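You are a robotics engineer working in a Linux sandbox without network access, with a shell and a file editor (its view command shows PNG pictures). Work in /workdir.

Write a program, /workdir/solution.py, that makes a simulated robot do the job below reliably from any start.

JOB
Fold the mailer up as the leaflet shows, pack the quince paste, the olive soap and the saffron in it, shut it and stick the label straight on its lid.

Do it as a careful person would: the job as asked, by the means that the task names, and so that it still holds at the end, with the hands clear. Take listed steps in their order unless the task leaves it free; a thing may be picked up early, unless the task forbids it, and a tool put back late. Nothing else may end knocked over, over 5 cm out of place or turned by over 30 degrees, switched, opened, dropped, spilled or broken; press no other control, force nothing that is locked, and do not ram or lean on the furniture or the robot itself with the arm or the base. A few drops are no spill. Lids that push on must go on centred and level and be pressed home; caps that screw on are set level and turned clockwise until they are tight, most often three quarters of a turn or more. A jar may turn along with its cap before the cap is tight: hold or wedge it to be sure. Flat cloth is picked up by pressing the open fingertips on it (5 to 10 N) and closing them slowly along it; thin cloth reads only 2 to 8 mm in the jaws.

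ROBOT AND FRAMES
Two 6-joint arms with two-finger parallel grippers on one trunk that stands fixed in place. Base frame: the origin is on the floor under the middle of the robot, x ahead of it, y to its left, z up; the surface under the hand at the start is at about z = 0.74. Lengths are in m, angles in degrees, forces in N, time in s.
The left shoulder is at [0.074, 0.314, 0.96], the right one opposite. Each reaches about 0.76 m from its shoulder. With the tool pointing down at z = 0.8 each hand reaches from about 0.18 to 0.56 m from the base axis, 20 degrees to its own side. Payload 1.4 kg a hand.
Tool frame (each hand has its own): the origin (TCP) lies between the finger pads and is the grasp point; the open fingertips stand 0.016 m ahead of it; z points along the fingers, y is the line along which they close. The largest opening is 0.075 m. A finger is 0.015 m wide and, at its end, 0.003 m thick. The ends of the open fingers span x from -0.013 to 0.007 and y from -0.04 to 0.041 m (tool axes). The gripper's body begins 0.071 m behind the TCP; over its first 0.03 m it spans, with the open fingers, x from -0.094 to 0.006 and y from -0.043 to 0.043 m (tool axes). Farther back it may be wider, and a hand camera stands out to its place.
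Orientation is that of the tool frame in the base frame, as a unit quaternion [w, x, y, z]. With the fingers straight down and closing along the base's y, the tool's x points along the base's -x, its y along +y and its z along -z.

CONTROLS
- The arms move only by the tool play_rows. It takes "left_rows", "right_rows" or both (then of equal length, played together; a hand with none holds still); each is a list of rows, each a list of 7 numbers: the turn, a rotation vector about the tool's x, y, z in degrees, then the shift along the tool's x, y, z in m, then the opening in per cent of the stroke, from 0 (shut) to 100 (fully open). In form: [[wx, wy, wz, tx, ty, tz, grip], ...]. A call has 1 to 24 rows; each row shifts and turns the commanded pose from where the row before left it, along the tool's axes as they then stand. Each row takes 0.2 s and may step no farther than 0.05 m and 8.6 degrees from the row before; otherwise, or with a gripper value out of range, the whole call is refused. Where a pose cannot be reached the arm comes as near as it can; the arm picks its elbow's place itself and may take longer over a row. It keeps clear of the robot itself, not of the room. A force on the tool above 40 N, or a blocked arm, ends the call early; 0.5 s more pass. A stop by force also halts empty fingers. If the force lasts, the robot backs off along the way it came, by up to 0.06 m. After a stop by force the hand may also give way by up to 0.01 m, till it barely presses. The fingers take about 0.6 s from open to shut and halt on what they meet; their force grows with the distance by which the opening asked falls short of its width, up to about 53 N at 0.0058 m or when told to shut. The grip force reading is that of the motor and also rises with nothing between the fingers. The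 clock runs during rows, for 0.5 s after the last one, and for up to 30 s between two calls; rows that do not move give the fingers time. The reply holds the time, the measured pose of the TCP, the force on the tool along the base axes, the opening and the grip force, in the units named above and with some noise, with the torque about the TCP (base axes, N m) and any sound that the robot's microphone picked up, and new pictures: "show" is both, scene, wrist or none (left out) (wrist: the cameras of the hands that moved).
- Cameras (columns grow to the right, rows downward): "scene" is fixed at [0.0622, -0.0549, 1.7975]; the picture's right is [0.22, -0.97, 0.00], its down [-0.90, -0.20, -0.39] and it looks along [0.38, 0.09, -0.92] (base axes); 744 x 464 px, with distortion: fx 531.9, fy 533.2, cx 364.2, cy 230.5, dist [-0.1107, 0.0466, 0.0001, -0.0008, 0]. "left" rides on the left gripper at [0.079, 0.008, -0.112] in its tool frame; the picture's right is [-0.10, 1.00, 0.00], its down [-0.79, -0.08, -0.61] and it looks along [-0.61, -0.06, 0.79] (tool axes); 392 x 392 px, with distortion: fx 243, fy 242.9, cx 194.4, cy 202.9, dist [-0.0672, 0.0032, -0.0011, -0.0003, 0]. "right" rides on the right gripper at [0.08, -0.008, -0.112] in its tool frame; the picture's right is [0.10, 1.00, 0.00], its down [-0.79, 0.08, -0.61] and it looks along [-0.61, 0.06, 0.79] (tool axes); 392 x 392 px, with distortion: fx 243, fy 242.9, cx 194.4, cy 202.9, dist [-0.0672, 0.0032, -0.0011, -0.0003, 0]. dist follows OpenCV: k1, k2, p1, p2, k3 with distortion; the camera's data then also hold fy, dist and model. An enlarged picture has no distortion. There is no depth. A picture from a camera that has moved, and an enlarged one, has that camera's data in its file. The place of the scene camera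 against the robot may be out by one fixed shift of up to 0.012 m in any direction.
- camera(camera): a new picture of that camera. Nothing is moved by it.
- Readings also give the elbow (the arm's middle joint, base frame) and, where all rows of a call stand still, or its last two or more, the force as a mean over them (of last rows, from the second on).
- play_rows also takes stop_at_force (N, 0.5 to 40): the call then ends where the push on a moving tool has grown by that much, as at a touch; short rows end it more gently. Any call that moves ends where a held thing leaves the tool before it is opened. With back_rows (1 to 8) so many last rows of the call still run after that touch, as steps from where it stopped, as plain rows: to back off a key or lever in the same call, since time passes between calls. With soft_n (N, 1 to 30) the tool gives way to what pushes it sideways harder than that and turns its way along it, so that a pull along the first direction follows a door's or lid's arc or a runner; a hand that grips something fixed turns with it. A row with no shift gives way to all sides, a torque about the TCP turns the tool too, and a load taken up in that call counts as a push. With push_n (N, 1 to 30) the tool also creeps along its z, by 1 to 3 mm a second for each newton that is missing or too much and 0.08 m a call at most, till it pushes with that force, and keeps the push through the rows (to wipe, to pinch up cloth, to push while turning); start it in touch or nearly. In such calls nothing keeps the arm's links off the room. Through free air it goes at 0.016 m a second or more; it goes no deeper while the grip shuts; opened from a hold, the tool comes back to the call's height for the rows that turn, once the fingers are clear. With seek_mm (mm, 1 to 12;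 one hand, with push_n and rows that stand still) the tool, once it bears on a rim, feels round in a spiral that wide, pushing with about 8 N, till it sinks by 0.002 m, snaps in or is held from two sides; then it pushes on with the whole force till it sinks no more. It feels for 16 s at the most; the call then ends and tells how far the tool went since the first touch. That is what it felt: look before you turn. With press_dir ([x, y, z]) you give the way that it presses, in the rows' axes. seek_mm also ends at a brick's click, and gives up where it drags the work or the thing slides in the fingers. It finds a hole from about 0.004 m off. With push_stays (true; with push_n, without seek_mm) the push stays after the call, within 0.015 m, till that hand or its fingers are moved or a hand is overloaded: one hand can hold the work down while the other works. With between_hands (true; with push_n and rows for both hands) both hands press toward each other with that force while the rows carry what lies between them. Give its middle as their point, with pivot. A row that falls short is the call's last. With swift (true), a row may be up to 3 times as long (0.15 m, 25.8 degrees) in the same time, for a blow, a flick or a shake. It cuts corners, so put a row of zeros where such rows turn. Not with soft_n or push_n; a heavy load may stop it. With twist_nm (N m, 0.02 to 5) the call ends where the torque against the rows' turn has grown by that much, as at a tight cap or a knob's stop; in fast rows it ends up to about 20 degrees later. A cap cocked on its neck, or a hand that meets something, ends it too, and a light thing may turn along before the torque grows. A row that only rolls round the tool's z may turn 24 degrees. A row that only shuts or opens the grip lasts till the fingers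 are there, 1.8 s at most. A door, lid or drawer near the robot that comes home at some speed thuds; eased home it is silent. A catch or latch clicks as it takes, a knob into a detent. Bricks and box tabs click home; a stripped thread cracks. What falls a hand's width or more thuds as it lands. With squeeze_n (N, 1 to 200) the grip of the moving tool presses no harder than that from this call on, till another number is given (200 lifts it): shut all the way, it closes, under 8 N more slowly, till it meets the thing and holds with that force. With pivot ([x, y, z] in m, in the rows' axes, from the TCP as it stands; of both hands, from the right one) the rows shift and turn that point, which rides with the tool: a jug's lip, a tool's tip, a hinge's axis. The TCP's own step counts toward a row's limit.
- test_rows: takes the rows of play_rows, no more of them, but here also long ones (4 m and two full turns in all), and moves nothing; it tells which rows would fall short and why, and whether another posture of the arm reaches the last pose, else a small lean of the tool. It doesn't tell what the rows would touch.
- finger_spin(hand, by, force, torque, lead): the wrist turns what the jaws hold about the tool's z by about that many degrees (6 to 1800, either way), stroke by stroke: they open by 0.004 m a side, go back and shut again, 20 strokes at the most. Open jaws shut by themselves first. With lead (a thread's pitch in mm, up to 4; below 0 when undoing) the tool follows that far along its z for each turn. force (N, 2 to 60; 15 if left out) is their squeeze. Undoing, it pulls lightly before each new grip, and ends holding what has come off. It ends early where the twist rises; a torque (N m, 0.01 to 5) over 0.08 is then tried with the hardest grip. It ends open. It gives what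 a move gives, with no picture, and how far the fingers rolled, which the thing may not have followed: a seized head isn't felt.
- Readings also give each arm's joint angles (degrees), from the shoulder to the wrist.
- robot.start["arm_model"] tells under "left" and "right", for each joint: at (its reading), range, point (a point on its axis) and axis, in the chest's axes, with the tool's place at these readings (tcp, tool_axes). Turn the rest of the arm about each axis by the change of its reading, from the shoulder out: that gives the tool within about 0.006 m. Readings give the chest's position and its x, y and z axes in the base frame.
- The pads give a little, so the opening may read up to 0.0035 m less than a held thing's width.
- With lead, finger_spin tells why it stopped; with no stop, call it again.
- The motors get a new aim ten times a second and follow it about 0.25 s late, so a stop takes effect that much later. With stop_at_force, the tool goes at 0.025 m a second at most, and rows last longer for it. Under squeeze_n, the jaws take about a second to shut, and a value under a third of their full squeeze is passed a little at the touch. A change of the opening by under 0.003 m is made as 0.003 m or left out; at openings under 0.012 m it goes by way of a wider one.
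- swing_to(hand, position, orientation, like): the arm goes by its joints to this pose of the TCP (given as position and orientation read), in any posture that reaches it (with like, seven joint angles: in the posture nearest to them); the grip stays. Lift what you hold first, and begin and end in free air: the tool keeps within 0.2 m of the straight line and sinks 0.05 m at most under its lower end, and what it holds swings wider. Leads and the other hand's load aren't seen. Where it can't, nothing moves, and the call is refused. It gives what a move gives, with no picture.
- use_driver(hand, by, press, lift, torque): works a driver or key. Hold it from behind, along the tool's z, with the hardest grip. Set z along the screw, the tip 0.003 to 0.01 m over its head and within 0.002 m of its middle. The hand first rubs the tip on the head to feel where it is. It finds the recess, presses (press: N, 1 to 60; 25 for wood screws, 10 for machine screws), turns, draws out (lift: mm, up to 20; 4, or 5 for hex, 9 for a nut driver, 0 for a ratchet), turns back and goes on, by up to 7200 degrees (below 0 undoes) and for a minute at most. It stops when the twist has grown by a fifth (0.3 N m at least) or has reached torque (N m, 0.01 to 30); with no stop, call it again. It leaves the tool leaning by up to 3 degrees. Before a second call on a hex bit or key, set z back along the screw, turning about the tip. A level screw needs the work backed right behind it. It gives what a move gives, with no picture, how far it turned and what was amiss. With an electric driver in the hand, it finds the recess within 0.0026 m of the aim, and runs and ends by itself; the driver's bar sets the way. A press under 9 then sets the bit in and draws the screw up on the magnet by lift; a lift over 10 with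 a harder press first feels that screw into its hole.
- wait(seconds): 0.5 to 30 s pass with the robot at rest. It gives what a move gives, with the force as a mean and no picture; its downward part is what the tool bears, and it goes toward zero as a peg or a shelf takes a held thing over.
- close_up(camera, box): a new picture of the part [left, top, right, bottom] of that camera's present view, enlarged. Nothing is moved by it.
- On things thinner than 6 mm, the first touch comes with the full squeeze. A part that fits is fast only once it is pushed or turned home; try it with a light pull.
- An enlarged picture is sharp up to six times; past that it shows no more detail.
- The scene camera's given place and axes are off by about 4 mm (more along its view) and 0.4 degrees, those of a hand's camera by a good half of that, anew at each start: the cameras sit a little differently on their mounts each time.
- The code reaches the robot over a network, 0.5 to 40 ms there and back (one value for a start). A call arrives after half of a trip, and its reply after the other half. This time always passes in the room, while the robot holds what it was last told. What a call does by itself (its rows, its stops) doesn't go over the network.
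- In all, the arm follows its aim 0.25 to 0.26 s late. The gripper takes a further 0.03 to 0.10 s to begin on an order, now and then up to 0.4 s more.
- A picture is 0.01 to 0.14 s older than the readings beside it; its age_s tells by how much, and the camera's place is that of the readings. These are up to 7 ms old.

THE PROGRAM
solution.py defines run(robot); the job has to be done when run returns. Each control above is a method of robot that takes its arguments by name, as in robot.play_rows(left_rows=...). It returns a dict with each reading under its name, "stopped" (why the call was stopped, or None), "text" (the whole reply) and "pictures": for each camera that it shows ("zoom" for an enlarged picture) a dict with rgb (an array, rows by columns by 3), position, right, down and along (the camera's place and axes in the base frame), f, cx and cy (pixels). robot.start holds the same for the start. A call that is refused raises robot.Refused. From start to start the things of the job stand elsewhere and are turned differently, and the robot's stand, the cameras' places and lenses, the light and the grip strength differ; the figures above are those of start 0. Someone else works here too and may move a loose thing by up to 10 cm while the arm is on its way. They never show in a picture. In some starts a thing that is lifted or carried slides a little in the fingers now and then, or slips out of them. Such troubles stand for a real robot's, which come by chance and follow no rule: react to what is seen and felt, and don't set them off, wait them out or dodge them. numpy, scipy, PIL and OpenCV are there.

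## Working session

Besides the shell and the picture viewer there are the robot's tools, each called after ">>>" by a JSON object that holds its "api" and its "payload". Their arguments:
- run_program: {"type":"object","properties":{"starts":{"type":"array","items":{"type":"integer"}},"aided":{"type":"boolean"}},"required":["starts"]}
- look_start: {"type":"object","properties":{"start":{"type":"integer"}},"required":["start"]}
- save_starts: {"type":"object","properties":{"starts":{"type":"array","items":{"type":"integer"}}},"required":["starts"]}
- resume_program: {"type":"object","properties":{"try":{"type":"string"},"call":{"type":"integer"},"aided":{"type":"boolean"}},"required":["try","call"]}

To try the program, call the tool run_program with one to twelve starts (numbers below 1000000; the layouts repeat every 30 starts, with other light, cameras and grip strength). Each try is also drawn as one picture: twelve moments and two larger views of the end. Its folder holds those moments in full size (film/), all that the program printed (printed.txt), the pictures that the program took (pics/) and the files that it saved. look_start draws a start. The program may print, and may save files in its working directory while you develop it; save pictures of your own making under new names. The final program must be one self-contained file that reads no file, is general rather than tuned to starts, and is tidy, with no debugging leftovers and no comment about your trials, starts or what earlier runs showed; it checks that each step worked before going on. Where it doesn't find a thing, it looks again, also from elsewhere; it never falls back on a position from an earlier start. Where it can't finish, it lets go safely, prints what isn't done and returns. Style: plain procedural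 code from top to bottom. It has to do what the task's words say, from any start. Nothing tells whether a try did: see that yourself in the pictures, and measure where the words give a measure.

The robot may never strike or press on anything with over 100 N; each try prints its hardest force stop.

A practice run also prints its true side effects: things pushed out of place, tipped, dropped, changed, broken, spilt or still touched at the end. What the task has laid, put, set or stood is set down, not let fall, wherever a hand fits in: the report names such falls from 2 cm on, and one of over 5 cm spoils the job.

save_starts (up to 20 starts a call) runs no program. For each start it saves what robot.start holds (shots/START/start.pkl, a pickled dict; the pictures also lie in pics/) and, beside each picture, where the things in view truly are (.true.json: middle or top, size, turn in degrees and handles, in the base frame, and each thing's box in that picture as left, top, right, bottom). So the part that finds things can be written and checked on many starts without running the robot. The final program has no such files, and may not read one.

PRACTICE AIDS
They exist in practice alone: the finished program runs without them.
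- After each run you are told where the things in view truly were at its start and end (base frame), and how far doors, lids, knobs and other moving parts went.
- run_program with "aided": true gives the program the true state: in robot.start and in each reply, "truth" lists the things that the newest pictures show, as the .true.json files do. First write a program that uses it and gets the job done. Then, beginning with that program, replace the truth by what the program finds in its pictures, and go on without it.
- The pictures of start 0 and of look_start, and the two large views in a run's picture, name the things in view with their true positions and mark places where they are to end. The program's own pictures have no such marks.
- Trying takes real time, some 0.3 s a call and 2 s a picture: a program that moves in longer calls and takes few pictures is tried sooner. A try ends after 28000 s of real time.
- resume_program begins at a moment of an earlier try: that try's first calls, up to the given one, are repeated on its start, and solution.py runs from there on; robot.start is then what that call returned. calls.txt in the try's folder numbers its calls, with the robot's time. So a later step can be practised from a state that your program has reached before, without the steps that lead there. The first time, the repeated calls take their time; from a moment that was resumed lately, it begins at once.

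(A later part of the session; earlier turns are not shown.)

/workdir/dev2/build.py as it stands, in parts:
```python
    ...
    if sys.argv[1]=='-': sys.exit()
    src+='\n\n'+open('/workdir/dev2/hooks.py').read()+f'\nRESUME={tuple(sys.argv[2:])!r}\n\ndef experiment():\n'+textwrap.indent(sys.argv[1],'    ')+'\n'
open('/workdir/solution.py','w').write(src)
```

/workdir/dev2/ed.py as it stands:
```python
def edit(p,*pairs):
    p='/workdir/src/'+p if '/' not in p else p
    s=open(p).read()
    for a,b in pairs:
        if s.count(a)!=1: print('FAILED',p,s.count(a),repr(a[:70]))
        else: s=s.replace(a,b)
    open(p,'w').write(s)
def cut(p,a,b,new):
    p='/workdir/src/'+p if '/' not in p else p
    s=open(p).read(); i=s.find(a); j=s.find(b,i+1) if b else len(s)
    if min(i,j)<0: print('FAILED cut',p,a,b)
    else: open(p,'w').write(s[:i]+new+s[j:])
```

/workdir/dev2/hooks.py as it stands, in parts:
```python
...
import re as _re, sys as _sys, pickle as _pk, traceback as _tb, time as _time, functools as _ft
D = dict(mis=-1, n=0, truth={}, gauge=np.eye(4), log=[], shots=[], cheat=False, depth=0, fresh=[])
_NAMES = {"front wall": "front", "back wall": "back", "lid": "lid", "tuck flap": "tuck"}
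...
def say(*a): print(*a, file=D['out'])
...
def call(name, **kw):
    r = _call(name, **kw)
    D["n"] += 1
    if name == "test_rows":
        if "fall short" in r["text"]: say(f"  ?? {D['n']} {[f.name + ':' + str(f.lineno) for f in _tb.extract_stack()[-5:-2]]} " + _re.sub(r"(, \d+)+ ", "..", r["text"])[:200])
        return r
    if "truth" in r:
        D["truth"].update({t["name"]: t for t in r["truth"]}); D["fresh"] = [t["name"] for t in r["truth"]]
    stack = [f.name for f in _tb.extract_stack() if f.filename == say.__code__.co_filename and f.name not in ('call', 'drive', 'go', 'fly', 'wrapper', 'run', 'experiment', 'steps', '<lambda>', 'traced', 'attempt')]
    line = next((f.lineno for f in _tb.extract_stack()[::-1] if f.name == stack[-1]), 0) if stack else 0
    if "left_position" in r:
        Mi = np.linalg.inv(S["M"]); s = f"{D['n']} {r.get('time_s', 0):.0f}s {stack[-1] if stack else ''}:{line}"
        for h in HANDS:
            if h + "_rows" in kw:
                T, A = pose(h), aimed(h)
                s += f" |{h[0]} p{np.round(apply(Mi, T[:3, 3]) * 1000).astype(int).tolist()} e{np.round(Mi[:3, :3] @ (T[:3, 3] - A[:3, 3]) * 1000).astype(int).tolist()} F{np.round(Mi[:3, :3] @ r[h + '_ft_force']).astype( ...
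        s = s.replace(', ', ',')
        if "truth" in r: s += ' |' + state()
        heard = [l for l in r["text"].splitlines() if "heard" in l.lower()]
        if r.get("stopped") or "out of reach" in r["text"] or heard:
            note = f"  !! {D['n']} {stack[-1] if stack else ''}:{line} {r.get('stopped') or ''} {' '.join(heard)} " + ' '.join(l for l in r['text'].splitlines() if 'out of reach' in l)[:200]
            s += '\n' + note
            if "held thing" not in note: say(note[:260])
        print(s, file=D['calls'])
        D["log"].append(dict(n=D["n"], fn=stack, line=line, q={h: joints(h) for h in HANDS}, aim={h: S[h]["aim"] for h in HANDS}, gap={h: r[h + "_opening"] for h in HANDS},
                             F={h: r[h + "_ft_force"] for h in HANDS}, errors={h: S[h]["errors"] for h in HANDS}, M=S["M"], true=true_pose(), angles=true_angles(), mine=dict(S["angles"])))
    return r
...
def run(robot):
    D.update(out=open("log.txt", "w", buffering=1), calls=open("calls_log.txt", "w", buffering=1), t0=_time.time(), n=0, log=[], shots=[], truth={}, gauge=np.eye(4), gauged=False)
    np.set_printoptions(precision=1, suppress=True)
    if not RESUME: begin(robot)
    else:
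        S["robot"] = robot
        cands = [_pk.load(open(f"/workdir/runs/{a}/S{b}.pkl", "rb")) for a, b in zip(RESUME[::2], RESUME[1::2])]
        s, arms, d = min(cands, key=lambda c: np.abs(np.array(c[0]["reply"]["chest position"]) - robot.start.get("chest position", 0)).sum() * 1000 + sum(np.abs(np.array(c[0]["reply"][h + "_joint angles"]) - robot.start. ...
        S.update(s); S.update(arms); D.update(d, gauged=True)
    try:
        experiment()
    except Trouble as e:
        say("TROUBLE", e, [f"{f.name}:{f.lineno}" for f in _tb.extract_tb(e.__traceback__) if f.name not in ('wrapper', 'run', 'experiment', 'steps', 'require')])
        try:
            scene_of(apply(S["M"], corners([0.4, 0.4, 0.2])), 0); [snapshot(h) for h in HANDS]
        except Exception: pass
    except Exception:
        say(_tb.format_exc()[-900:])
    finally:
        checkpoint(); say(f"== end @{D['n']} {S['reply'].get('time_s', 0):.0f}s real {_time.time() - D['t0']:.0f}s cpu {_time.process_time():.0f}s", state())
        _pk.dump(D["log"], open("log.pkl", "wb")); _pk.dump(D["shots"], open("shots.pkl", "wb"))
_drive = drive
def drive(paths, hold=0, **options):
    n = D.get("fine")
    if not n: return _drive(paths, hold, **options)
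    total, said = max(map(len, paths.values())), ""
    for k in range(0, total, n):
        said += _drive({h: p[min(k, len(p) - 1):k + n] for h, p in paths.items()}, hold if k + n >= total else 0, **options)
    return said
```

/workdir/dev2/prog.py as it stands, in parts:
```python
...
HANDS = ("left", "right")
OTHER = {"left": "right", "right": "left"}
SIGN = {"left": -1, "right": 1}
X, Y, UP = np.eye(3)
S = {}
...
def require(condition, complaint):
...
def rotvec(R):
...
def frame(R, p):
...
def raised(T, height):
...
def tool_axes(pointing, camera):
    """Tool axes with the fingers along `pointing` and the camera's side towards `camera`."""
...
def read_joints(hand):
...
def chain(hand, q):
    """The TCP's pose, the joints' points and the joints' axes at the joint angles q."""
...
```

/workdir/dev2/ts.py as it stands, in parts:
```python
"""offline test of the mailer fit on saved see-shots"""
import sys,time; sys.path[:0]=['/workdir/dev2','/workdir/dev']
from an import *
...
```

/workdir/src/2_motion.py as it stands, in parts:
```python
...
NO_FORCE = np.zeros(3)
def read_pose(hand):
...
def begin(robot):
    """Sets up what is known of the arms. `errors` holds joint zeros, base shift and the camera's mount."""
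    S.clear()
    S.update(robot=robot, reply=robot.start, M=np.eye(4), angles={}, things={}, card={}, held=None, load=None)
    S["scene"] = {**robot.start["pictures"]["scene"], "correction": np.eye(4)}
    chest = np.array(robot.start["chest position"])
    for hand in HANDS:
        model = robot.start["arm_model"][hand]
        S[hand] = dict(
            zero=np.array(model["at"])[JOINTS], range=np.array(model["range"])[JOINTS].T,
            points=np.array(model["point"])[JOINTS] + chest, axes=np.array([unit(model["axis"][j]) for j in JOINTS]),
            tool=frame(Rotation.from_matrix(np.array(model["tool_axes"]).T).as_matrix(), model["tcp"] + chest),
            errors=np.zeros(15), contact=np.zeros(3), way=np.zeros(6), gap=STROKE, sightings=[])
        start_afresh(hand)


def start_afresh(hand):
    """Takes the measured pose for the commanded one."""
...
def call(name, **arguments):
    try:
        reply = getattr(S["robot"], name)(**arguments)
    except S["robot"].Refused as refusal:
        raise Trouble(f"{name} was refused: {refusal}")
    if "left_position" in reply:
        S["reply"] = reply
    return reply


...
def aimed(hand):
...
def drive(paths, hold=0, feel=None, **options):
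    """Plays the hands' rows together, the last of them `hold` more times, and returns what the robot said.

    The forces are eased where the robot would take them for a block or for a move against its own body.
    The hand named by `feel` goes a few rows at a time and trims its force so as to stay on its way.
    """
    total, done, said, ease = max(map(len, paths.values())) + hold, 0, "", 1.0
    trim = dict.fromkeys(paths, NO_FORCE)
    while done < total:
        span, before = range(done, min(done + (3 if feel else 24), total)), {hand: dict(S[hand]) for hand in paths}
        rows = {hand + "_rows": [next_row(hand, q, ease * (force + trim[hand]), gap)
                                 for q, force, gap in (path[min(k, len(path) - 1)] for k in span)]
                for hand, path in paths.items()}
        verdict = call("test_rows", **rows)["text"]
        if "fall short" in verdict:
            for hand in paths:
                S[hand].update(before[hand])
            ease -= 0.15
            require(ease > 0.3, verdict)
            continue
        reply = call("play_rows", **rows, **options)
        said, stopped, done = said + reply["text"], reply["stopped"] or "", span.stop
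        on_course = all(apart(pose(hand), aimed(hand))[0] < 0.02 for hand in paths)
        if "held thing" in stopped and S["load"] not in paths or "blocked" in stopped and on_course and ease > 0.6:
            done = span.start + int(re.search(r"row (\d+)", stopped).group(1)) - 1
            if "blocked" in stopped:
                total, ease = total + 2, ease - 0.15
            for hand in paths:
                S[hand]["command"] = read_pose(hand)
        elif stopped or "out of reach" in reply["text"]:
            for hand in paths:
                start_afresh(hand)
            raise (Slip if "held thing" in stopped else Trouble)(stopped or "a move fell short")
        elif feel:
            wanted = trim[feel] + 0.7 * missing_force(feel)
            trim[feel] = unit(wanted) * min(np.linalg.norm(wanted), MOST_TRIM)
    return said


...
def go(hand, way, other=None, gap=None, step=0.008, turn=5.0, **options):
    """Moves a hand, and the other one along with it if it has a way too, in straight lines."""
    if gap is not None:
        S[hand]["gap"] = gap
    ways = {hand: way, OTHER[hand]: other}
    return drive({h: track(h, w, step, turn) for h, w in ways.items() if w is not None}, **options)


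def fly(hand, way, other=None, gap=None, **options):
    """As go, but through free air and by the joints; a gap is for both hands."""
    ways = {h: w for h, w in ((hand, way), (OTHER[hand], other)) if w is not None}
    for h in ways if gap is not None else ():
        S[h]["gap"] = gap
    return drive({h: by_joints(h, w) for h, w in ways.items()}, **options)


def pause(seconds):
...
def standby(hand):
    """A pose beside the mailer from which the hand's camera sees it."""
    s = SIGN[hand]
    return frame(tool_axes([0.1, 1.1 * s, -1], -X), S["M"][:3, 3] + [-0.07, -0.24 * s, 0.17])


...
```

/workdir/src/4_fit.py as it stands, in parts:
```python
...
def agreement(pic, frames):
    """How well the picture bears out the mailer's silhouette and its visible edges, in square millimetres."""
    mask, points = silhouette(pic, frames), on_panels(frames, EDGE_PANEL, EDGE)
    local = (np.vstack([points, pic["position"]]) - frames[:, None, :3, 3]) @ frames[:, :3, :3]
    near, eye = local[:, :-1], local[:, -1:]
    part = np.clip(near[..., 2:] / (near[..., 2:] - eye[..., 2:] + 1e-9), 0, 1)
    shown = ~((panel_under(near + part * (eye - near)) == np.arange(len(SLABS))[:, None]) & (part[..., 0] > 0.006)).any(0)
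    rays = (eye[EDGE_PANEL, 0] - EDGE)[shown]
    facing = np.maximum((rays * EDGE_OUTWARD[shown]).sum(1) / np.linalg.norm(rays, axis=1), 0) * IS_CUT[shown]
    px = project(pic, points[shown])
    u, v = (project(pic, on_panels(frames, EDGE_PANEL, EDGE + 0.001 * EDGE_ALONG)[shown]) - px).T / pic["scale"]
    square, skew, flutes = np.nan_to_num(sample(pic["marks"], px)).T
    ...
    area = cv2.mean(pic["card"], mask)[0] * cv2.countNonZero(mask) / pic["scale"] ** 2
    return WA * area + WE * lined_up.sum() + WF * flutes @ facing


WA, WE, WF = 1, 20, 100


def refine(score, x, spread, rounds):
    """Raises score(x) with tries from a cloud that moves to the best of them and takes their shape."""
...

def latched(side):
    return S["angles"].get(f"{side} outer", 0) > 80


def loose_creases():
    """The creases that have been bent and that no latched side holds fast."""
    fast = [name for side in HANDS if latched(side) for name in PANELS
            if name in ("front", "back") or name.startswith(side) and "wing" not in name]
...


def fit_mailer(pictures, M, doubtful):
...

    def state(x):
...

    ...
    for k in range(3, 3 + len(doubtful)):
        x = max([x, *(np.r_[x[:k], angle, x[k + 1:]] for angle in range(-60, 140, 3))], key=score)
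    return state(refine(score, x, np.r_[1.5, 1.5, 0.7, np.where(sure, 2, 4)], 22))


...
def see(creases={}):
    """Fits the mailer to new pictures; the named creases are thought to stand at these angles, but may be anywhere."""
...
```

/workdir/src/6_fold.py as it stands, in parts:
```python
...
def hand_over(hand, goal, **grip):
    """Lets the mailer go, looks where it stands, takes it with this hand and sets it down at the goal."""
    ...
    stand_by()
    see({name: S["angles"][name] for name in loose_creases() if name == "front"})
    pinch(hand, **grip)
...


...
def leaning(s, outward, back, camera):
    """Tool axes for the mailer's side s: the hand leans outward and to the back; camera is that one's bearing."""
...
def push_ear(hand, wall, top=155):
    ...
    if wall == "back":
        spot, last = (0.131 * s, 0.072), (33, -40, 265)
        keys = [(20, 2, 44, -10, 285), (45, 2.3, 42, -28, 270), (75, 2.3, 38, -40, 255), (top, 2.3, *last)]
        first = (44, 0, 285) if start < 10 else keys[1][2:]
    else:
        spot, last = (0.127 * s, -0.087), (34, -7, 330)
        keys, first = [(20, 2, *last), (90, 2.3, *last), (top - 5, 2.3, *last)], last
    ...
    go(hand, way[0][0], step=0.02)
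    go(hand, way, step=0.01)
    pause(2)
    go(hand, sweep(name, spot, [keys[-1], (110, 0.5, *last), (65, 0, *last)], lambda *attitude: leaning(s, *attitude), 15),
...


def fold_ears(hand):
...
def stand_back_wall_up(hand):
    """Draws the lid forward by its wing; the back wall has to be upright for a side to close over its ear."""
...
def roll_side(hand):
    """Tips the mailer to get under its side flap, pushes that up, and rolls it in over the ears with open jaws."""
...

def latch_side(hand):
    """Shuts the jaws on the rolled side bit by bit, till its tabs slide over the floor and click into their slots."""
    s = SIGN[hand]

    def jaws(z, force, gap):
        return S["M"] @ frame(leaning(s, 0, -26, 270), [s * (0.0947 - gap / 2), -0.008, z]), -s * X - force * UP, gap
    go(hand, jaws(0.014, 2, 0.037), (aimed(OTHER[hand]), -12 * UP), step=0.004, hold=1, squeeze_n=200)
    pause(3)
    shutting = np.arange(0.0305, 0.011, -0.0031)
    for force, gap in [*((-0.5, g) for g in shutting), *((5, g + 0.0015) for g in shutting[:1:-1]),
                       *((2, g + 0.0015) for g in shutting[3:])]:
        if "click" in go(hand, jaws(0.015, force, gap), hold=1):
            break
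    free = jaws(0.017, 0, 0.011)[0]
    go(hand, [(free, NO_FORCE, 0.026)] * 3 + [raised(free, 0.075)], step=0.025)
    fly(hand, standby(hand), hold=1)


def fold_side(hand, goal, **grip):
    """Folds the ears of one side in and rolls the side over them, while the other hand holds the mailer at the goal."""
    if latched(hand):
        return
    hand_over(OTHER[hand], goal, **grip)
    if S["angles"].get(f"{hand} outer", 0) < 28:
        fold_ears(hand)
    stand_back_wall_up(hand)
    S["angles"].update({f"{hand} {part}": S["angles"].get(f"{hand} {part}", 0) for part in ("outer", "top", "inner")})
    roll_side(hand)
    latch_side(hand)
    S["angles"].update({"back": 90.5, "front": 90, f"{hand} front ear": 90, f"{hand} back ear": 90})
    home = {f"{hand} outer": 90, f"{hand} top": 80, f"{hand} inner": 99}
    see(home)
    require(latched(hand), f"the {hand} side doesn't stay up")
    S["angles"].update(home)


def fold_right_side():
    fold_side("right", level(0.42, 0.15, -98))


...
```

View /tmp/z.png

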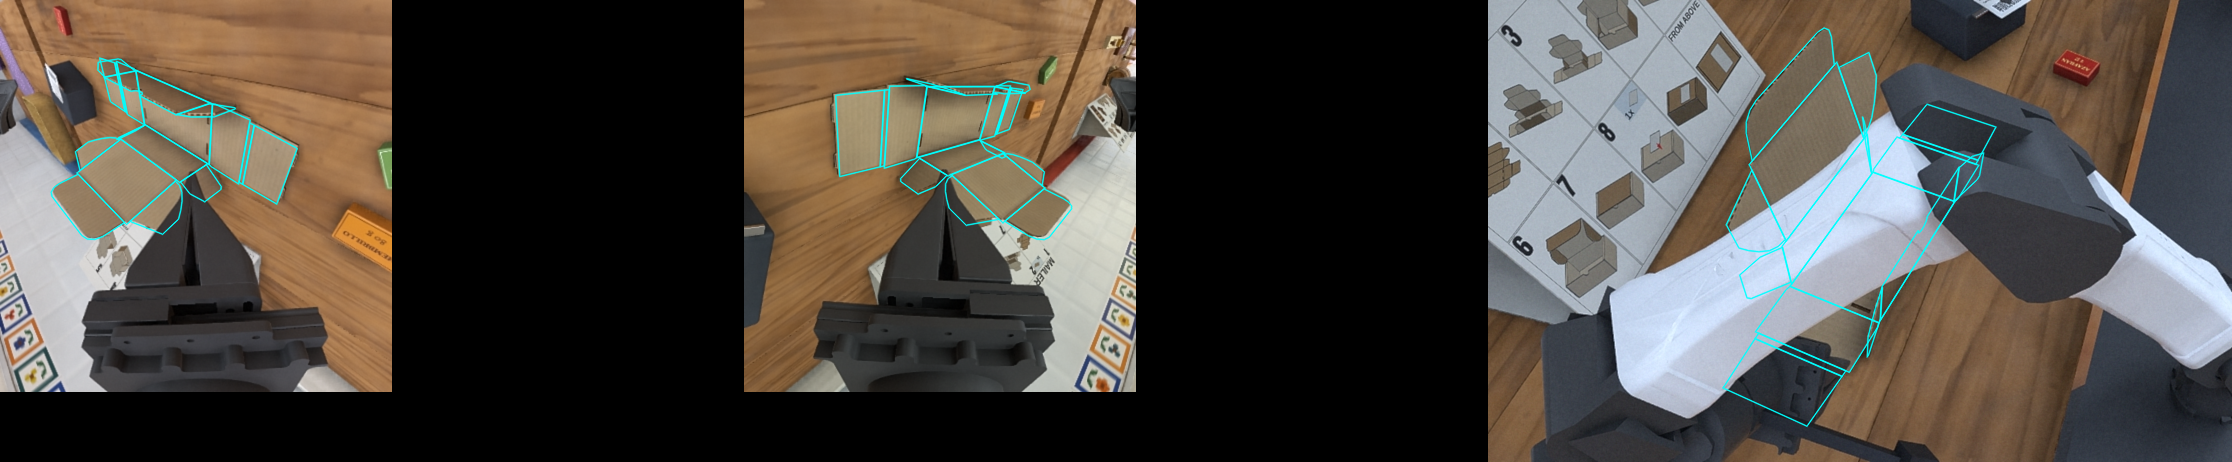

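```bash
cd /workdir; cat > /tmp/e.py <<'E'
import sys; sys.path.insert(0,'/workdir/dev2')
from ed import *
edit('4_fit.py',("range(-60, 140, 3)","range(-60, 112, 3)"),
 ('''def latched(side):
    return S["angles"].get(f"{side} outer", 0) > 80


''',''),
 ("for side in HANDS if latched(side) for name","for side in S[\"latched\"] for name"),
 ("return WA * area + WE * lined_up.sum() + WF * flutes @ facing","return area + 20 * lined_up.sum() + 100 * flutes @ facing"),
 ("WA, WE, WF = 1, 20, 100\n\n\n",""))
edit('2_motion.py',
 ("angles={}, things={}, card={}, held=None, load=None)","angles={}, things={}, card={}, held=None, load=None,\n             clicks=0, latched=[])"),
 ('''        S["reply"] = reply
    return reply''','''        S["reply"] = reply
        S["clicks"] += any("heard" in line and "click" in line for line in reply["text"].splitlines())
    return reply'''),
 ('''    """Plays the hands' rows together, the last of them `hold` more times, and returns what the robot said.''','''    """Plays the hands' rows together, and the last of them `hold` more times.'''),
 ('''    total, done, said, ease = max(map(len, paths.values())) + hold, 0, "", 1.0''','''    total, done, ease = max(map(len, paths.values())) + hold, 0, 1.0'''),
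 ('''        said, stopped, done = said + reply["text"], reply["stopped"] or "", span.stop''','''        stopped, done = reply["stopped"] or "", span.stop'''),
 ('''            if "blocked" in stopped:
                total, ease = total + 2, ease - 0.15
            for hand in paths:
                S[hand]["command"] = read_pose(hand)
''','''            total, ease = total + 2, ease - 0.15 * ("blocked" in stopped)
            for hand in HANDS:
                S[hand]["command"] = read_pose(hand)
                if hand not in paths and S[hand]["push"].any():
                    drive({hand: [(S[hand]["aim"], S[hand]["push"], S[hand]["gap"])]}, hold=2)
'''),
 ('''            for hand in paths:
                start_afresh(hand)''','''            for hand in HANDS if stopped else paths:
                start_afresh(hand)'''),
 ('''MOST_TRIM)
    return said
''','''MOST_TRIM)
'''),
 ("    return drive({h: track","    drive({h: track"),("    return drive({h: by_j","    drive({h: by_j"),
 ("tool_axes([0.1, 1.1 * s, -1], -X), S[\"M\"][:3, 3] + [-0.07, -0.24 * s, 0.17])","tool_axes([0.2 - 0.1 * s, 1.05 * s, -1], -X), S[\"M\"][:3, 3] + [0.015 * s - 0.085, -0.235 * s, 0.17])"))
edit('6_fold.py',
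 ('''    see({name: S["angles"][name] for name in loose_creases() if name == "front"})''','''    see()'''),
 ('''        spot, last = (0.131 * s, 0.072), (33, -40, 265)
        keys = [(20, 2, 44, -10, 285), (45, 2.3, 42, -28, 270), (75, 2.3, 38, -40, 255), (top, 2.3, *last)]''',
  '''        spot, last = (0.124 * s, 0.071), (33, -40, 265)
        keys = [(20, 2, 44, -10, 285), (45, 2.3, 42, -28, 270), (75, 2.5, 38, -40, 255), (top, 2.8, *last)]'''),
 ("spot, last = (0.127 * s, -0.087)","spot, last = (0.125 * s, -0.087)"),
 ("    go(hand, way, step=0.01)\n    pause(2)","    go(hand, way, step=0.01, feel=hand)\n    pause(2)"))
cut('6_fold.py','def latch_side','def fold_right_side','''def latch_side(hand):
    """Squeezes the rolled side upright, then draws it down in a light grip till its tabs click into their slots."""
    s, clicks = SIGN[hand], S["clicks"]

    def jaws(z, force, gap, lean=0):
        place = [s * (0.0947 - max(gap, 0.01) / 2), -0.008, z]
        return S["M"] @ frame(leaning(s, lean, -26, 270), place), -s * X * (gap > 0.015) - force * UP, gap
    go(hand, jaws(0.014, 2, 0.037), (aimed(OTHER[hand]), -12 * UP), step=0.004, hold=1, squeeze_n=200)
    pause(3)
    moves = [([jaws(0.015, -0.5, gap)], 200) for gap in np.arange(0.0305, 0.014, -0.0031)]
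    for lean in D["leans"][hand]:
        moves += [([jaws(0.017, 0, 0)] * 3, 200), ([jaws(0.017, 0, 0.014)] * 2 + [jaws(0.034, 0, 0.014)], 200),
                  ([jaws(0.034, 0, 0)] * 4 + [jaws(0.034, 4, 0), jaws(0.018, 5, 0, lean)], 4)]
    for way, squeeze in moves:
        if S["clicks"] == clicks:
            go(hand, way, step=0.003, hold=1, squeeze_n=squeeze)
    free = jaws(0.02, 0, 0)[0]
    go(hand, [(free, NO_FORCE, 0.026)] * 3 + [raised(free, 0.072)], step=0.025, squeeze_n=200)
    fly(hand, standby(hand), hold=1)
    require(S["clicks"] > clicks, f"the {hand} side's tabs don't click")


def fold_side(hand, goal, **grip):
    """Folds the ears of one side in and rolls the side over them, while the other hand holds the mailer at the goal."""
    if hand in S["latched"]:
        return
    hand_over(OTHER[hand], goal, **grip)
    if S["angles"].get(f"{hand} outer", 0) < 28:
        fold_ears(hand)
    stand_back_wall_up(hand)
    S["angles"].update({f"{hand} {part}": S["angles"].get(f"{hand} {part}", 0) for part in ("outer", "top", "inner")})
    roll_side(hand)
    latch_side(hand)
    S["latched"].append(hand)
    S["angles"].update({"back": 90, "front": 90, f"{hand} front ear": 90, f"{hand} back ear": 90,
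                        f"{hand} outer": 90, f"{hand} top": 80, f"{hand} inner": 99})


''')
edit('/workdir/dev2/hooks.py',
 ('''    total, said = max(map(len, paths.values())), ""
    for k in range(0, total, n):
        said += _drive({h: p[min(k, len(p) - 1):k + n] for h, p in paths.items()}, hold if k + n >= total else 0, **options)
    return said''','''    total = max(map(len, paths.values()))
    for k in range(0, total, n):
        _drive({h: p[min(k, len(p) - 1):k + n] for h, p in paths.items()}, hold if k + n >= total else 0, **options)
_print = print
def print(*a, file=None):
    _print(*a, file=file) if file else _print('PRINT', str(a[0])[:150], file=D['out'])'''),
 ("g{r[h + '_opening'] * 1000:.0f}\"","g{r[h + '_opening'] * 1000:.0f}\" + (f\"/{r[h + '_grasp_force']:.0f}\" if r[h + '_grasp_force'] > 2 else '')"),
 ("depth=0, fresh=[])","depth=0, fresh=[], leans={'right': (0, -8) * 4, 'left': (-8, 0) * 4})"),
 ("S.update(s); S.update(arms);","S.update({'clicks': 0, 'latched': [], **s}); S.update(arms);"))
E
python3 /tmp/e.py; grep -n "latched\|click\|= go(\|in go(\|+= go" src/*.py | grep -v "^src/6_fold.py"; cat src/7_close.py
```

```text
src/2_motion.py:33:             clicks=0, latched=[])
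src/2_motion.py:59:        S["clicks"] += any("heard" in line and "click" in line for line in reply["text"].splitlines())
src/4_fit.py:101:    """The creases that have been bent and that no latched side holds fast."""
src/4_fit.py:102:    fast = [name for side in S["latched"] for name in PANELS
# ---------------------------------------------------------------- packing and shutting

LID_HINGE = np.array([0.053, 0.065])
LID_LENGTH = 0.1047


def pack_cartons():
    """The quince paste pushes the soap over to the left, and the saffron pushes both."""
    hand_over("right", level(0.40, 0.10, -92), x=0.045, wall=90)
    let_go()
    park()
    for name, xs in zip(CARTONS, ((-0.032,), (0.026, 0.002), (0.052, 0.045))):
        if not inside(name):
            S["things"].update({"mailer": (S["M"], (0.19, 0.115, 0.066)),
                                "lid": (S["M"] @ shift(0.075 * Y), (0.28, 0.04, 0.23))})
            pack(name, xs)


def push_wing(hand):
    """Pushes a wing in with one finger and squeezes it flat on the lid, so that it springs back to square."""
    s, held = SIGN[hand], aimed(OTHER[hand])
    lid = panel_frames({"back": 91, "lid": -12})["lid"]
    R = tool_axes([-s * cos_sin(50)[1], -cos_sin(50)[0], 0], s * X)

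    def tip(angle, gap, force=0.0):
        (c, d), radius = cos_sin(angle), np.interp(angle, [20, 50], [0.046, 0.042])
        depth = radius * d + np.interp(angle, [0, 20, 50, 90, 140], [-0.005, 0.004, 0.002, 0.001, 0.004])
        point = [s * (0.0865 + radius * c + 0.0015 * d), np.interp(angle, [40, 80], [0.166, 0.176]), depth - gap / 2]
        return S["M"] @ lid @ frame(R, point), lid[:3, :3] @ [-s * force * d, 0, force * c], gap
    start = tip(-25, 0.02)[0]
    fly(hand, shifted(backed(start, 0.03), [0.01 * s, 0, 0.02]), gap=0.02)
    go(hand, start, (held, -16 * UP), step=0.02)
    go(hand, [tip(-5, 0.02), tip(10, 0.03, 2), tip(25, 0.045, 3), tip(45, 0.06, 2.5)], step=0.006)
    go(hand, [tip(angle, 0.07, 1.9) for angle in (58, 72, 85, 100, 115, 130)])
    go(hand, [tip(140, 0.056, 1.5), (S["M"] @ lid @ frame(R, [0.046 * s, 0.178, 0.005]), -s * X, 0.0)], step=0.003, hold=3,
       squeeze_n=200)
    pause(3)
    go(hand, [tip(140, 0.056)] + [tip(angle, 0.07) for angle in (120, 100, 80)])
    go(hand, shifted(backed(aimed(hand), 0.04), [0.02 * s, 0, 0.02]), (held, -8 * UP), step=0.03)
    fly(hand, standby(hand), hold=1)


def fold_wings():
    for hand, goal, grip in (("left", level(0.41, 0.07, -78), dict(x=0.045)),
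                             ("right", level(0.41, 0.10, -98), dict(x=0.04, lean=1.1, height=0.045))):
        if S["angles"].get(f"{hand} wing", 0) < 86:
            hand_over(OTHER[hand], goal, wall=89.5, **grip)
            see()
            fold(f"{hand} wing", 98, 86, lambda: push_wing(hand), tries=2)


def on_tuck(lid, tuck, x=0.04, radius=0.038):
    """The right hand's pose that pinches the tuck flap from its right corner."""
    c, d = cos_sin(42)
    F = panel_frames({"back": 91, "lid": lid, "tuck": tuck})["tuck"]
    return S["M"] @ F @ frame(tool_axes([-d, -c, 0], X), [x, 0.2237 + radius, 0])


def bend_tuck():
    """Pinches the tuck flap and rolls it in past square; the right hand keeps it there."""
    start = on_tuck(-12, 18)
    fly("right", backed(start, 0.07), gap=0.052)
    go("right", start, step=0.02)
    go("right", start, gap=0.0, squeeze_n=200, hold=1)
    require(opening("right") > 0.001, "the tuck flap is not between the fingers")
    go("right", [(on_tuck(np.interp(angle, [18, 80], [-12, -21]), angle), np.interp(angle, [18, 50], [0, 1]) * (2 * Y - 6 * UP))
                 for angle in np.linspace(18, 108, 13)[1:]], step=0.01, turn=6)


def ridge_axes(lid):
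    return leaning(-1, 45, np.interp(lid, [-20, 0, 25, 50, 62, 80, 90], [10, 7, -6, -22, -25, 0, 5]), 0)


def astride_ridge(lid, tuck, radius, force, extra=0.0):
    """The left jaws over the ridge of lid and tuck flap: one finger on the flap at this radius, one behind the lid."""
    m, n, R = np.array(cos_sin(lid)), np.array(cos_sin(lid + tuck)), ridge_axes(lid)
    p = LID_HINGE + LID_LENGTH * np.array([-m[1], m[0]]) + radius * np.array([-n[1], n[0]]) + CARD / 2 * n
    gap = min(((LID_HINGE - p) @ m + CARD / 2) / abs(R[1:, 1] @ m) + extra, STROKE)
    return finger(S["M"] @ frame(R, [-0.012, *p]), 0.006, -np.sign(R[1, 1]) * gap / 2), np.array([0, *force]), gap


def on_lid(lid, force, gap=0.044):
    """The left hand's rear finger on the lid near the ridge."""
    m, R = np.array(cos_sin(lid)), ridge_axes(lid)
    p = LID_HINGE + (LID_LENGTH - 0.033) * np.array([-m[1], m[0]]) + CARD / 2 * m
    return finger(S["M"] @ frame(R, [-0.012, *p]), 0.006, np.sign(R[1, 1]) * gap / 2), -force * UP, gap


def take_over_tuck():
    """The left jaws come down over the ridge and keep the flap bent, and the right hand leaves."""
    first = astride_ridge(-17, 106, 0.047, (0, 0), 0.016)
    fly("left", [S["M"] @ frame(leaning(-1, 40, -12, 0), [-0.1, -0.02, 0.2]), shifted(first[0], [-0.03, 0, 0.025])], gap=0.068)
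    go("left", [first, astride_ridge(-17, 110, 0.047, (0.2, -4), 0.008)])
    go("right", aimed("right"))
    go("right", aimed("right"), gap=0.012, hold=1)
    go("right", [on_tuck(-21, 105, 0.05, 0.07), on_tuck(-21, 95, 0.08, 0.085)], step=0.015)
    fly("right", standby("right"))


def lower_lid():
    """Swings the lid down till the tuck flap is inside the front wall, and presses it home."""
    go("left", [astride_ridge(*key) for key in (
        (-10, 114, 0.047, (0.5, -4.8), 0.002), (0, 114, 0.047, (0.6, -4.6)), (12, 114, 0.047, (0.6, -4.5)),
        (25, 114, 0.047, (1, -4.5)), (38, 114, 0.047, (1.2, -4.2)), (50, 114, 0.047, (1.5, -4)),
        (56, 114, 0.046, (1.5, -4)), (63, 114, 0.044, (1.5, -4.2)))], step=0.005, hold=1)
    go("left", [on_lid(72, 4.5), on_lid(80, 4.5), on_lid(90, 5)], step=0.004)
    go("left", on_lid(90, 10), hold=5)
    end = on_lid(90, 0)[0]
    go("left", [end, raised(end, 0.01), shifted(end, [0, -0.02, 0.09])])
    stand_by()


def shut_lid():
    if S["held"] and S["held"][0] == "left":
        carry(level(0.41, 0.10, -90))
    else:
        hand_over("left", level(0.41, 0.10, -90), x=0.04, lean=1.1, wall=89.5, height=0.045)
    see()
    bend_tuck()
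    let_go()
    take_over_tuck()
    lower_lid()
    S["angles"]["tuck"] = 88
    see({"lid": 88})
    require(S["angles"]["lid"] > 84, "the lid doesn't stay shut")


# ---------------------------------------------------------------- the label

LABEL_PLACE = np.array([0.019, 0.0, 0.064])


def label_grip(pitch, turn):
    """The hand's pose on the label's free end, in the label's frame: the jaws' plane is pitched, the hand turned in it."""
    return frame(rot(X, -pitch) @ rot(UP, turn) @ tool_axes(Y, X), [0, -0.029, 0.003])


def laying(turn, slope, pitch, height=0.0):
    """The hand's pose with the label's far end over its place on the lid and its near end raised by the slope."""
    far = LABEL_PLACE + [0, 0.042, height]
    return S["M"] @ frame(label_grip(pitch, turn)[:3, :3], far + rot(X, -slope) @ (-0.071 * Y))


def take_label():
    """Pinches the end that overhangs the feeder and peels the label off; returns the hand's turn on it."""
    L = find("label")
    grips = [(pitch, turn) for pitch in (30, 40, 50) for turn in (-15, 0, -25, 15)]
    usable = [grip for grip in grips if fits("right", L @ label_grip(*grip), 0.03, but=["label", "feeder"])
              and best_joints("right", laying(grip[1], 8, 30))[1] < 0.5]
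    pitch, turn = usable[0] if usable else min(grips, key=lambda grip: best_joints("right", L @ label_grip(*grip))[1])

    def moved(back, up):
        return L @ shift([0, -back, up]) @ label_grip(pitch, turn)
    fly("right", [moved(0.02, 0.1), moved(0.03, 0.03)], gap=0.034)
    go("right", [moved(0.022, 0), moved(0, 0)], step=0.01, hold=1)
    go("right", moved(0, 0), gap=0.0, squeeze_n=15, hold=2)
    go("right", [moved(-0.003, 0.012), moved(-0.008, 0.03), moved(-0.01, 0.055)], step=0.004)
    go("right", moved(0, 0.11), step=0.015)
    return turn


def lay_label(turn):
    """Lays the label down from its far end on; the left hand keeps it there while the right slides off the glue."""
    fly("right", laying(turn, 30, 30, 0.05))
    go("right", laying(turn, 30, 30, 0.008), hold=1)
    go("right", [laying(turn, slope, max(slope, 26)) for slope in (30, 20, 12, 8)], step=0.004, hold=1)
    press("left", LABEL_PLACE + 0.016 * Y, [0.6, -0.25, -0.8], 7, (0, 0, 0.04), camera=0.3 * Y - X)
    end = aimed("right")
    go("right", end, gap=0.006, hold=2)
    go("right", [shifted(end, [0, -0.016, 0.002]), shifted(end, [0, -0.026, 0.004])], step=0.004)
    go("right", [shifted(end, [0, -0.028, 0.03]), shifted(end, [0.1, -0.01, 0.06])], step=0.02)
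    fly("right", parked("right"))
    unpress("left", (0, 0, 0.025))


def press_label():
    """Dabs the label down along its whole length."""
    def over(y, height):
        return finger(at(LABEL_PLACE + [0, y, height], [0.05, 0.25, -1], -Y), x=0.006)
    fly("left", over(0.012, 0.02), gap=0.03)
    for y in (0.012, -0.001, -0.013, -0.025, -0.037, 0.025, 0.037):
        go("left", [over(y, 0.008), over(y, 0.002), over(y, 0), *[(over(y, -0.001), -8 * UP)] * 3, over(y, 0), over(y, 0.008)],
           step=0.012)
    go("left", over(0, 0.05), step=0.02)
    park()


def stick_label():
    lay_label(take_label())
    press_label()
```

```bash
cd /workdir; cat src/5_goods.py
```

```text
# ---------------------------------------------------------------- handling the cartons

PLATE = shift([0.057, 0, 0.845]), (0.2, 1.0, 0.05)
FINGER_SECTIONS = ((0, -.008, .003), (.015, -.018, .005), (.03, -.028, .007), (.045, -.042, .013), (.058, -.057, .018),
                   (.073, -.092, .024), (.105, -.094, .024))  # distance from the end, far edge, thickness


def hand_points(gap):
    fingers = [(x, s * (gap / 2 + thick), -d) for s in (1, -1) for d, edge, thick in FINGER_SECTIONS
               for x in np.linspace(edge, 0.006, 4)]
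    camera = list(itertools.product((0.066, 0.104), (-0.022, 0.022), (-0.116, -0.152)))
    wrist = list(itertools.product((-0.075, -0.013), (-0.031, 0.031), (-0.16, -0.21)))
    return np.array(fingers + camera + wrist)


def room_at(points, but):
    """How near these points come to any of the things but some."""
    return min((distance_to(*thing, points) for name, thing in S["things"].items() if name not in but), default=1.0)


def fits(hand, T, gap, but=(), room=0.006):
    """Whether the hand reaches T with ease and keeps clear of the robot and of all things but some."""
    points = apply(T, hand_points(gap))
    if room_at(points, but) < room:
        return False
    q, miss = best_joints(hand, T)
    low, high = limits(hand)
    return (miss < 0.1 and min(*(q - low), *(high - q)) > 2
            and distance_to(*PLATE, points - S[hand]["errors"][6:9]) > 0.015
            and distance_to(*PLATE, chain(hand, q)[1][3:5]) > 0.065)


def carton_grip(bearing, lean):
    """The hand's pose in the frame of a carton's foot; it points along the bearing and leans back from it."""
    u, (c, s) = rot(UP, bearing) @ X, cos_sin(lean)
    return frame(tool_axes(s * u - c * UP, -u), 0.006 * s * u + (0.004 + 0.006 * s) * UP)


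def width_of(name, bearing):
    return SIZES[name][1 - round(bearing / 90) % 2]


def can_grip(name, hand, C, bearing, lean, skew=0):
    T, gap = C @ carton_grip(bearing + skew, lean), min(width_of(name, bearing) + 0.022, STROKE)
    way = [raised(T, height) for height in (0.12, 0.06, 0)]
    return all(fits(hand, T, gap, but=[name]) for T in way[::-1]) and allowed(hand, way, gap)


def packing_grip(name, C):
    """A grip (hand, bearing, lean) with which the carton at C goes into the mailer, or None."""
    hand, bearings, leans = ("right", (90, 270), (15, 8, 0)) if name == "saffron" else ("left", (0, 180), (28, 22, 35))
    grips = [(hand, bearing, lean) for lean in leans for bearing in bearings]
    return next((grip for grip in grips if can_grip(name, hand, C, *grip[1:])), None)


def any_grip(name, C):
    """Any grip (hand, bearing, lean, skew) on the carton at C, or None; the jaws turn it straight by the skew."""
    hand = "right" if name == "saffron" else "left"
    bearings = (0, 180) if name == "quince paste" else (0, 180, 90, 270)
    grips = [(hand, b, lean, skew) for skew in (0, 15, -15, 25, -25) for lean in (20, 5, 35, 45, 55) for b in bearings]
    return next((grip for grip in grips if can_grip(name, hand, C, *grip[1:])), None)


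def out_of_the_way(name, C):
    y = apply(C, corners(SIZES[name]))[:, 1]
    return y.max() < -0.14 if name == "saffron" else y.min() > 0.44


def waiting_place(name, hand, bearing, lean):
    """A free place beside the work where this grip can set the carton down, and from which it can be packed."""
    ys = (-0.21, -0.26, -0.31, -0.36, -0.41) if hand == "right" else (0.49, 0.52)
    spots = sorted(itertools.product(np.arange(0.38, 0.56, 0.02), ys), key=lambda p: abs(p[0] - 0.38) + abs(p[1]))
    for (x, y), turn in itertools.product(spots, (0, -30, 30, -60, 60)):
        out = np.array([x, y, 0]) - shoulder(hand)
        C = level(x, y, np.degrees(np.arctan2(out[1], out[0])) + turn - bearing, TABLE)
        if (room_at(rim(C, SIZES[name]), [name]) > 0.03 and out_of_the_way(name, C)
                and can_grip(name, hand, C, bearing, lean) and packing_grip(name, C)):
            return C
    raise Trouble(f"there is no room for the {name}")


def shove(name):
    """Tips a standing carton over, or draws a flat one by its top to where it can be gripped; tells whether there is room."""
    C, size = S["things"][name]
    flat, hand = size == SIZES[name], nearer_hand(C)
    out = unit(C[:3, 3] - TABLE * UP - shoulder(hand))
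    moves = [distance * rot(UP, bearing) @ X for distance in (0.06, 0.1) for bearing in (0, 45, -45, 90, -90, 135, -135, 180)]
    for move in moves if flat else (size[2] * C[:3, 1], -size[2] * C[:3, 1]):
        goal, u = shift(move) @ C, unit(move)
        if room_at(rim(goal, SIZES[name]), [name]) < 0.01 or goal[0, 3] < min(C[0, 3], 0.36) or flat and not any_grip(name, goal):
            continue
        for lean, roll in itertools.product((0, 0.4, 0.8, -0.5, -0.8), (0, 90, -90)):
            spot = size[2] * UP if flat else (size[2] - 0.012) * UP - (size[1] / 2 + 0.02) * u
            start = resting(frame(tool_axes(lean * out - UP, rot(UP, roll) @ -out), C[:3, 3] + spot))
            end = shift(move if flat else 0.6 * move + 0.014 * u) @ start
            way = [shift(0.04 * out + 0.08 * UP) @ start, raised(start, 0.012), start, end, raised(end, 0.07)]
            if all(fits(hand, T, 0.0, [name]) for T in way) and allowed(hand, way, 0.0):
                down, along = -4 * flat * UP, 2 * flat * S["M"][:3, :3].T @ u
                fly(hand, way[0], gap=0.0)
                go(hand, [way[1], start, (start, down), (start, down + along), (end, down + along)], step=0.006, hold=1)
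                go(hand, [end, way[-1]], step=0.02)
                fly(hand, parked(hand), hold=1)
                return True
    return False


def pick(name, hand, bearing, lean, skew=0):
    """Takes the carton up, unless a last look from close by shows it elsewhere; tells whether the hand holds it."""
    C, G, width = S["things"][name][0], carton_grip(bearing + skew, lean), width_of(name, bearing)
    fly(hand, [raised(C @ G, 0.12), raised(C @ G, 0.06)], gap=min(width + 0.025, STROKE))
    seen, size = fit_thing(name, snapshot(hand), C, 0.4) or (None, None)
    if size == SIZES[name] and np.all(np.less(apart(C, seen), (0.015, 12))):
        go(hand, [raised(seen @ G, 0.025), seen @ G], step=0.012, hold=1)
        go(hand, seen @ G, gap=width - 0.004, squeeze_n=7, hold=3)
        if -0.003 < opening(hand) - width < 0.0015:
            S["load"], S["taken"] = hand, (seen @ G, width)
            go(hand, raised(seen @ G, 0.11), step=0.02)
            return True
        go(hand, seen @ G, gap=min(width + 0.02, STROKE), hold=1)
    go(hand, raised(C @ G, 0.12), step=0.025)
    fly(hand, parked(hand), hold=1)
    return False


def set_down(hand, way, width):
    """Lowers the carton along the way and opens the jaws just wide enough to leave it."""
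    go(hand, way, step=0.004, hold=1)
    S["load"] = None
    go(hand, aimed(hand), gap=width + 0.006, hold=1)


def put_back(hand):
    """Returns the carton in the hand to where it was taken from."""
    T, width = S["taken"]
    try:
        go(hand, raised(pose(hand), max(TABLE + 0.11 - pose(hand)[2, 3], 0)), step=0.02)
        fly(hand, raised(T, 0.11))
        set_down(hand, T, width)
    except Trouble as trouble:
        print(f"The carton can't be put back: {trouble}.")


def after_slip(hand):
    S["load"] = None
    T = aimed(hand)
    go(hand, raised(T, max(TABLE + 0.11 - T[2, 3], 0)), step=0.025)
    fly(hand, parked(hand), hold=1)


def set_aside(name):
    """Moves a carton towards where it can wait and be packed from; tells whether a hand could get at it."""
    C, size = S["things"][name]
    grip = any_grip(name, C) if size == SIZES[name] else None
    if grip is None:
        return shove(name)
    hand, bearing, lean, _ = grip
    T = waiting_place(name, hand, bearing, lean) @ carton_grip(bearing, lean)
    try:
        if pick(name, *grip):
            fly(hand, raised(T, 0.11))
            go(hand, raised(T, 0.015), step=0.02)
            set_down(hand, T, width_of(name, bearing))
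            go(hand, raised(T, 0.1), step=0.025)
            fly(hand, parked(hand), hold=1)
    except Slip:
        after_slip(hand)
    return True


def clear_table():
    """Finds the cartons and the feeder, and moves those cartons that lie in the way of the folding."""
    find("label")
    for _ in range(12):
        astray = [name for name in CARTONS if not out_of_the_way(name, find(name)) or S["things"][name][1] != SIZES[name]]
        if not astray:
            return
        require(any(set_aside(name) for name in astray), f"no hand gets at the {astray[0]}")
    raise Trouble("the cartons stay in the way")


def inside(name):
    """Whether the carton lies within the mailer's walls."""
    x, y, _ = apply(np.linalg.inv(S["M"]), S["things"][name][0][:3, 3])
    return abs(x) < 0.075 and abs(y) < 0.045


def stow(name, hand, bearing, lean, xs):
    """Brings the carton in over the front wall, lowers it at the first of the xs and slides it to the last."""
    def place(x, height):
        turn, y = (90, 0.004) if hand == "left" else (180, 0.0)
        return S["M"] @ level(x, y, turn - bearing, CARD / 2 + height)

    def spot(x, height):
        return place(x, height) @ carton_grip(bearing, lean)
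    above = shifted(spot(xs[0], 0.085), -0.006 * Y)
    before = shifted(above, [SIGN[hand] * 0.03, -0.045, 0.01])
    aside = shifted(before, SIGN[hand] * 0.17 * X)
    fly(hand, aside)
    go(hand, [before, above, spot(xs[0], 0.02)], step=0.02)
    set_down(hand, [spot(xs[0], 0.002), spot(xs[-1], 0.002), spot(xs[-1], 0.0)], width_of(name, bearing))
    go(hand, spot(xs[-1], 0.075), step=0.025)
    seen = fit_thing(name, snapshot(hand), place(xs[-1], 0.0), 0.3)
    go(hand, [before, aside], step=0.025)
    park()
    S["things"][name] = seen or (place(xs[-1], 0.0), SIZES[name])
    return seen


def pack(name, xs):
    """Puts a carton into the mailer, its long side from front to back."""
    for _ in range(7):
        grip = packing_grip(name, find(name))
        if inside(name):
            return
        if grip is None or S["things"][name][1] != SIZES[name]:
            require(set_aside(name), f"no hand gets at the {name}")
            continue
        fly(OTHER[grip[0]], standby(OTHER[grip[0]]), hold=1)
        see()
        try:
            if pick(name, *grip) and stow(name, *grip, xs) and inside(name):
                return
        except Slip:
            after_slip(grip[0])
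        park()
    raise Trouble(f"the {name} could not be packed")
```

```bash
cd /workdir; cat > /tmp/e.py <<'E'
import sys; sys.path.insert(0,'/workdir/dev2')
from ed import *
edit('6_fold.py',('''    roll_side(hand)
    latch_side(hand)''','''    roll_side(hand)
    S["angles"].update({f"{hand} outer": 52, f"{hand} top": 54, f"{hand} inner": 62})
    latch_side(hand)'''))
E
python3 /tmp/e.py; cat >> dev2/hooks.py <<'E'
def probe_limits(hand):
    q0 = np.array([-20.0 * SIGN[hand], 20, 90, 40, 80, 0]); out = []
    def ok(q):
        qs = [*np.linspace(read_joints(hand), q0, 8)[1:], *np.linspace(q0, q, 17)[1:]]
        poses = [S[hand]["command"], *(chain(hand, q)[0] for q in qs)]
        moves = [np.linalg.inv(a) @ b for a, b in zip(poses, poses[1:])]
        t = call("test_rows", **{hand + "_rows": [[float(v) for v in (*rotvec(m[:3, :3]), *m[:3, 3], 100)] for m in moves]})["text"]
        return "fall short" not in t
    o = D['out']; D['out'] = open('/dev/null', 'w')
    for j, lim in ((3, 88), (5, 118), (5, -118), (4, 2), (2, 2)):
        a, b = q0[j], lim + 8 * np.sign(lim - q0[j])
        for _ in range(7):
            q = q0.copy(); q[j] = (a + b) / 2
            a, b = (q[j], b) if ok(q) else (a, q[j])
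        out.append((j, round(a, 1)))
    D['out'] = o; say('limits', hand, out, S[hand]["errors"][:6])
E
python3 dev2/build.py 'steps(0,1)
probe_limits("left"); probe_limits("right")
steps(1,13)'; python3 dev2/fake.py "[0]" 1 13 3.5 2>&1 | tail -3
```

```text
0  20 52 89 143 171 180 NameError("name 'D' is not defined") ['fold_right_side:1704', 'fold_side:1697', 'latch_side:1674'] calls 133 views [3, 3, 3, 3] drags 2 [('olive soap', ('left', 180, 35), [0.38, 0.49])] cpu 2
```

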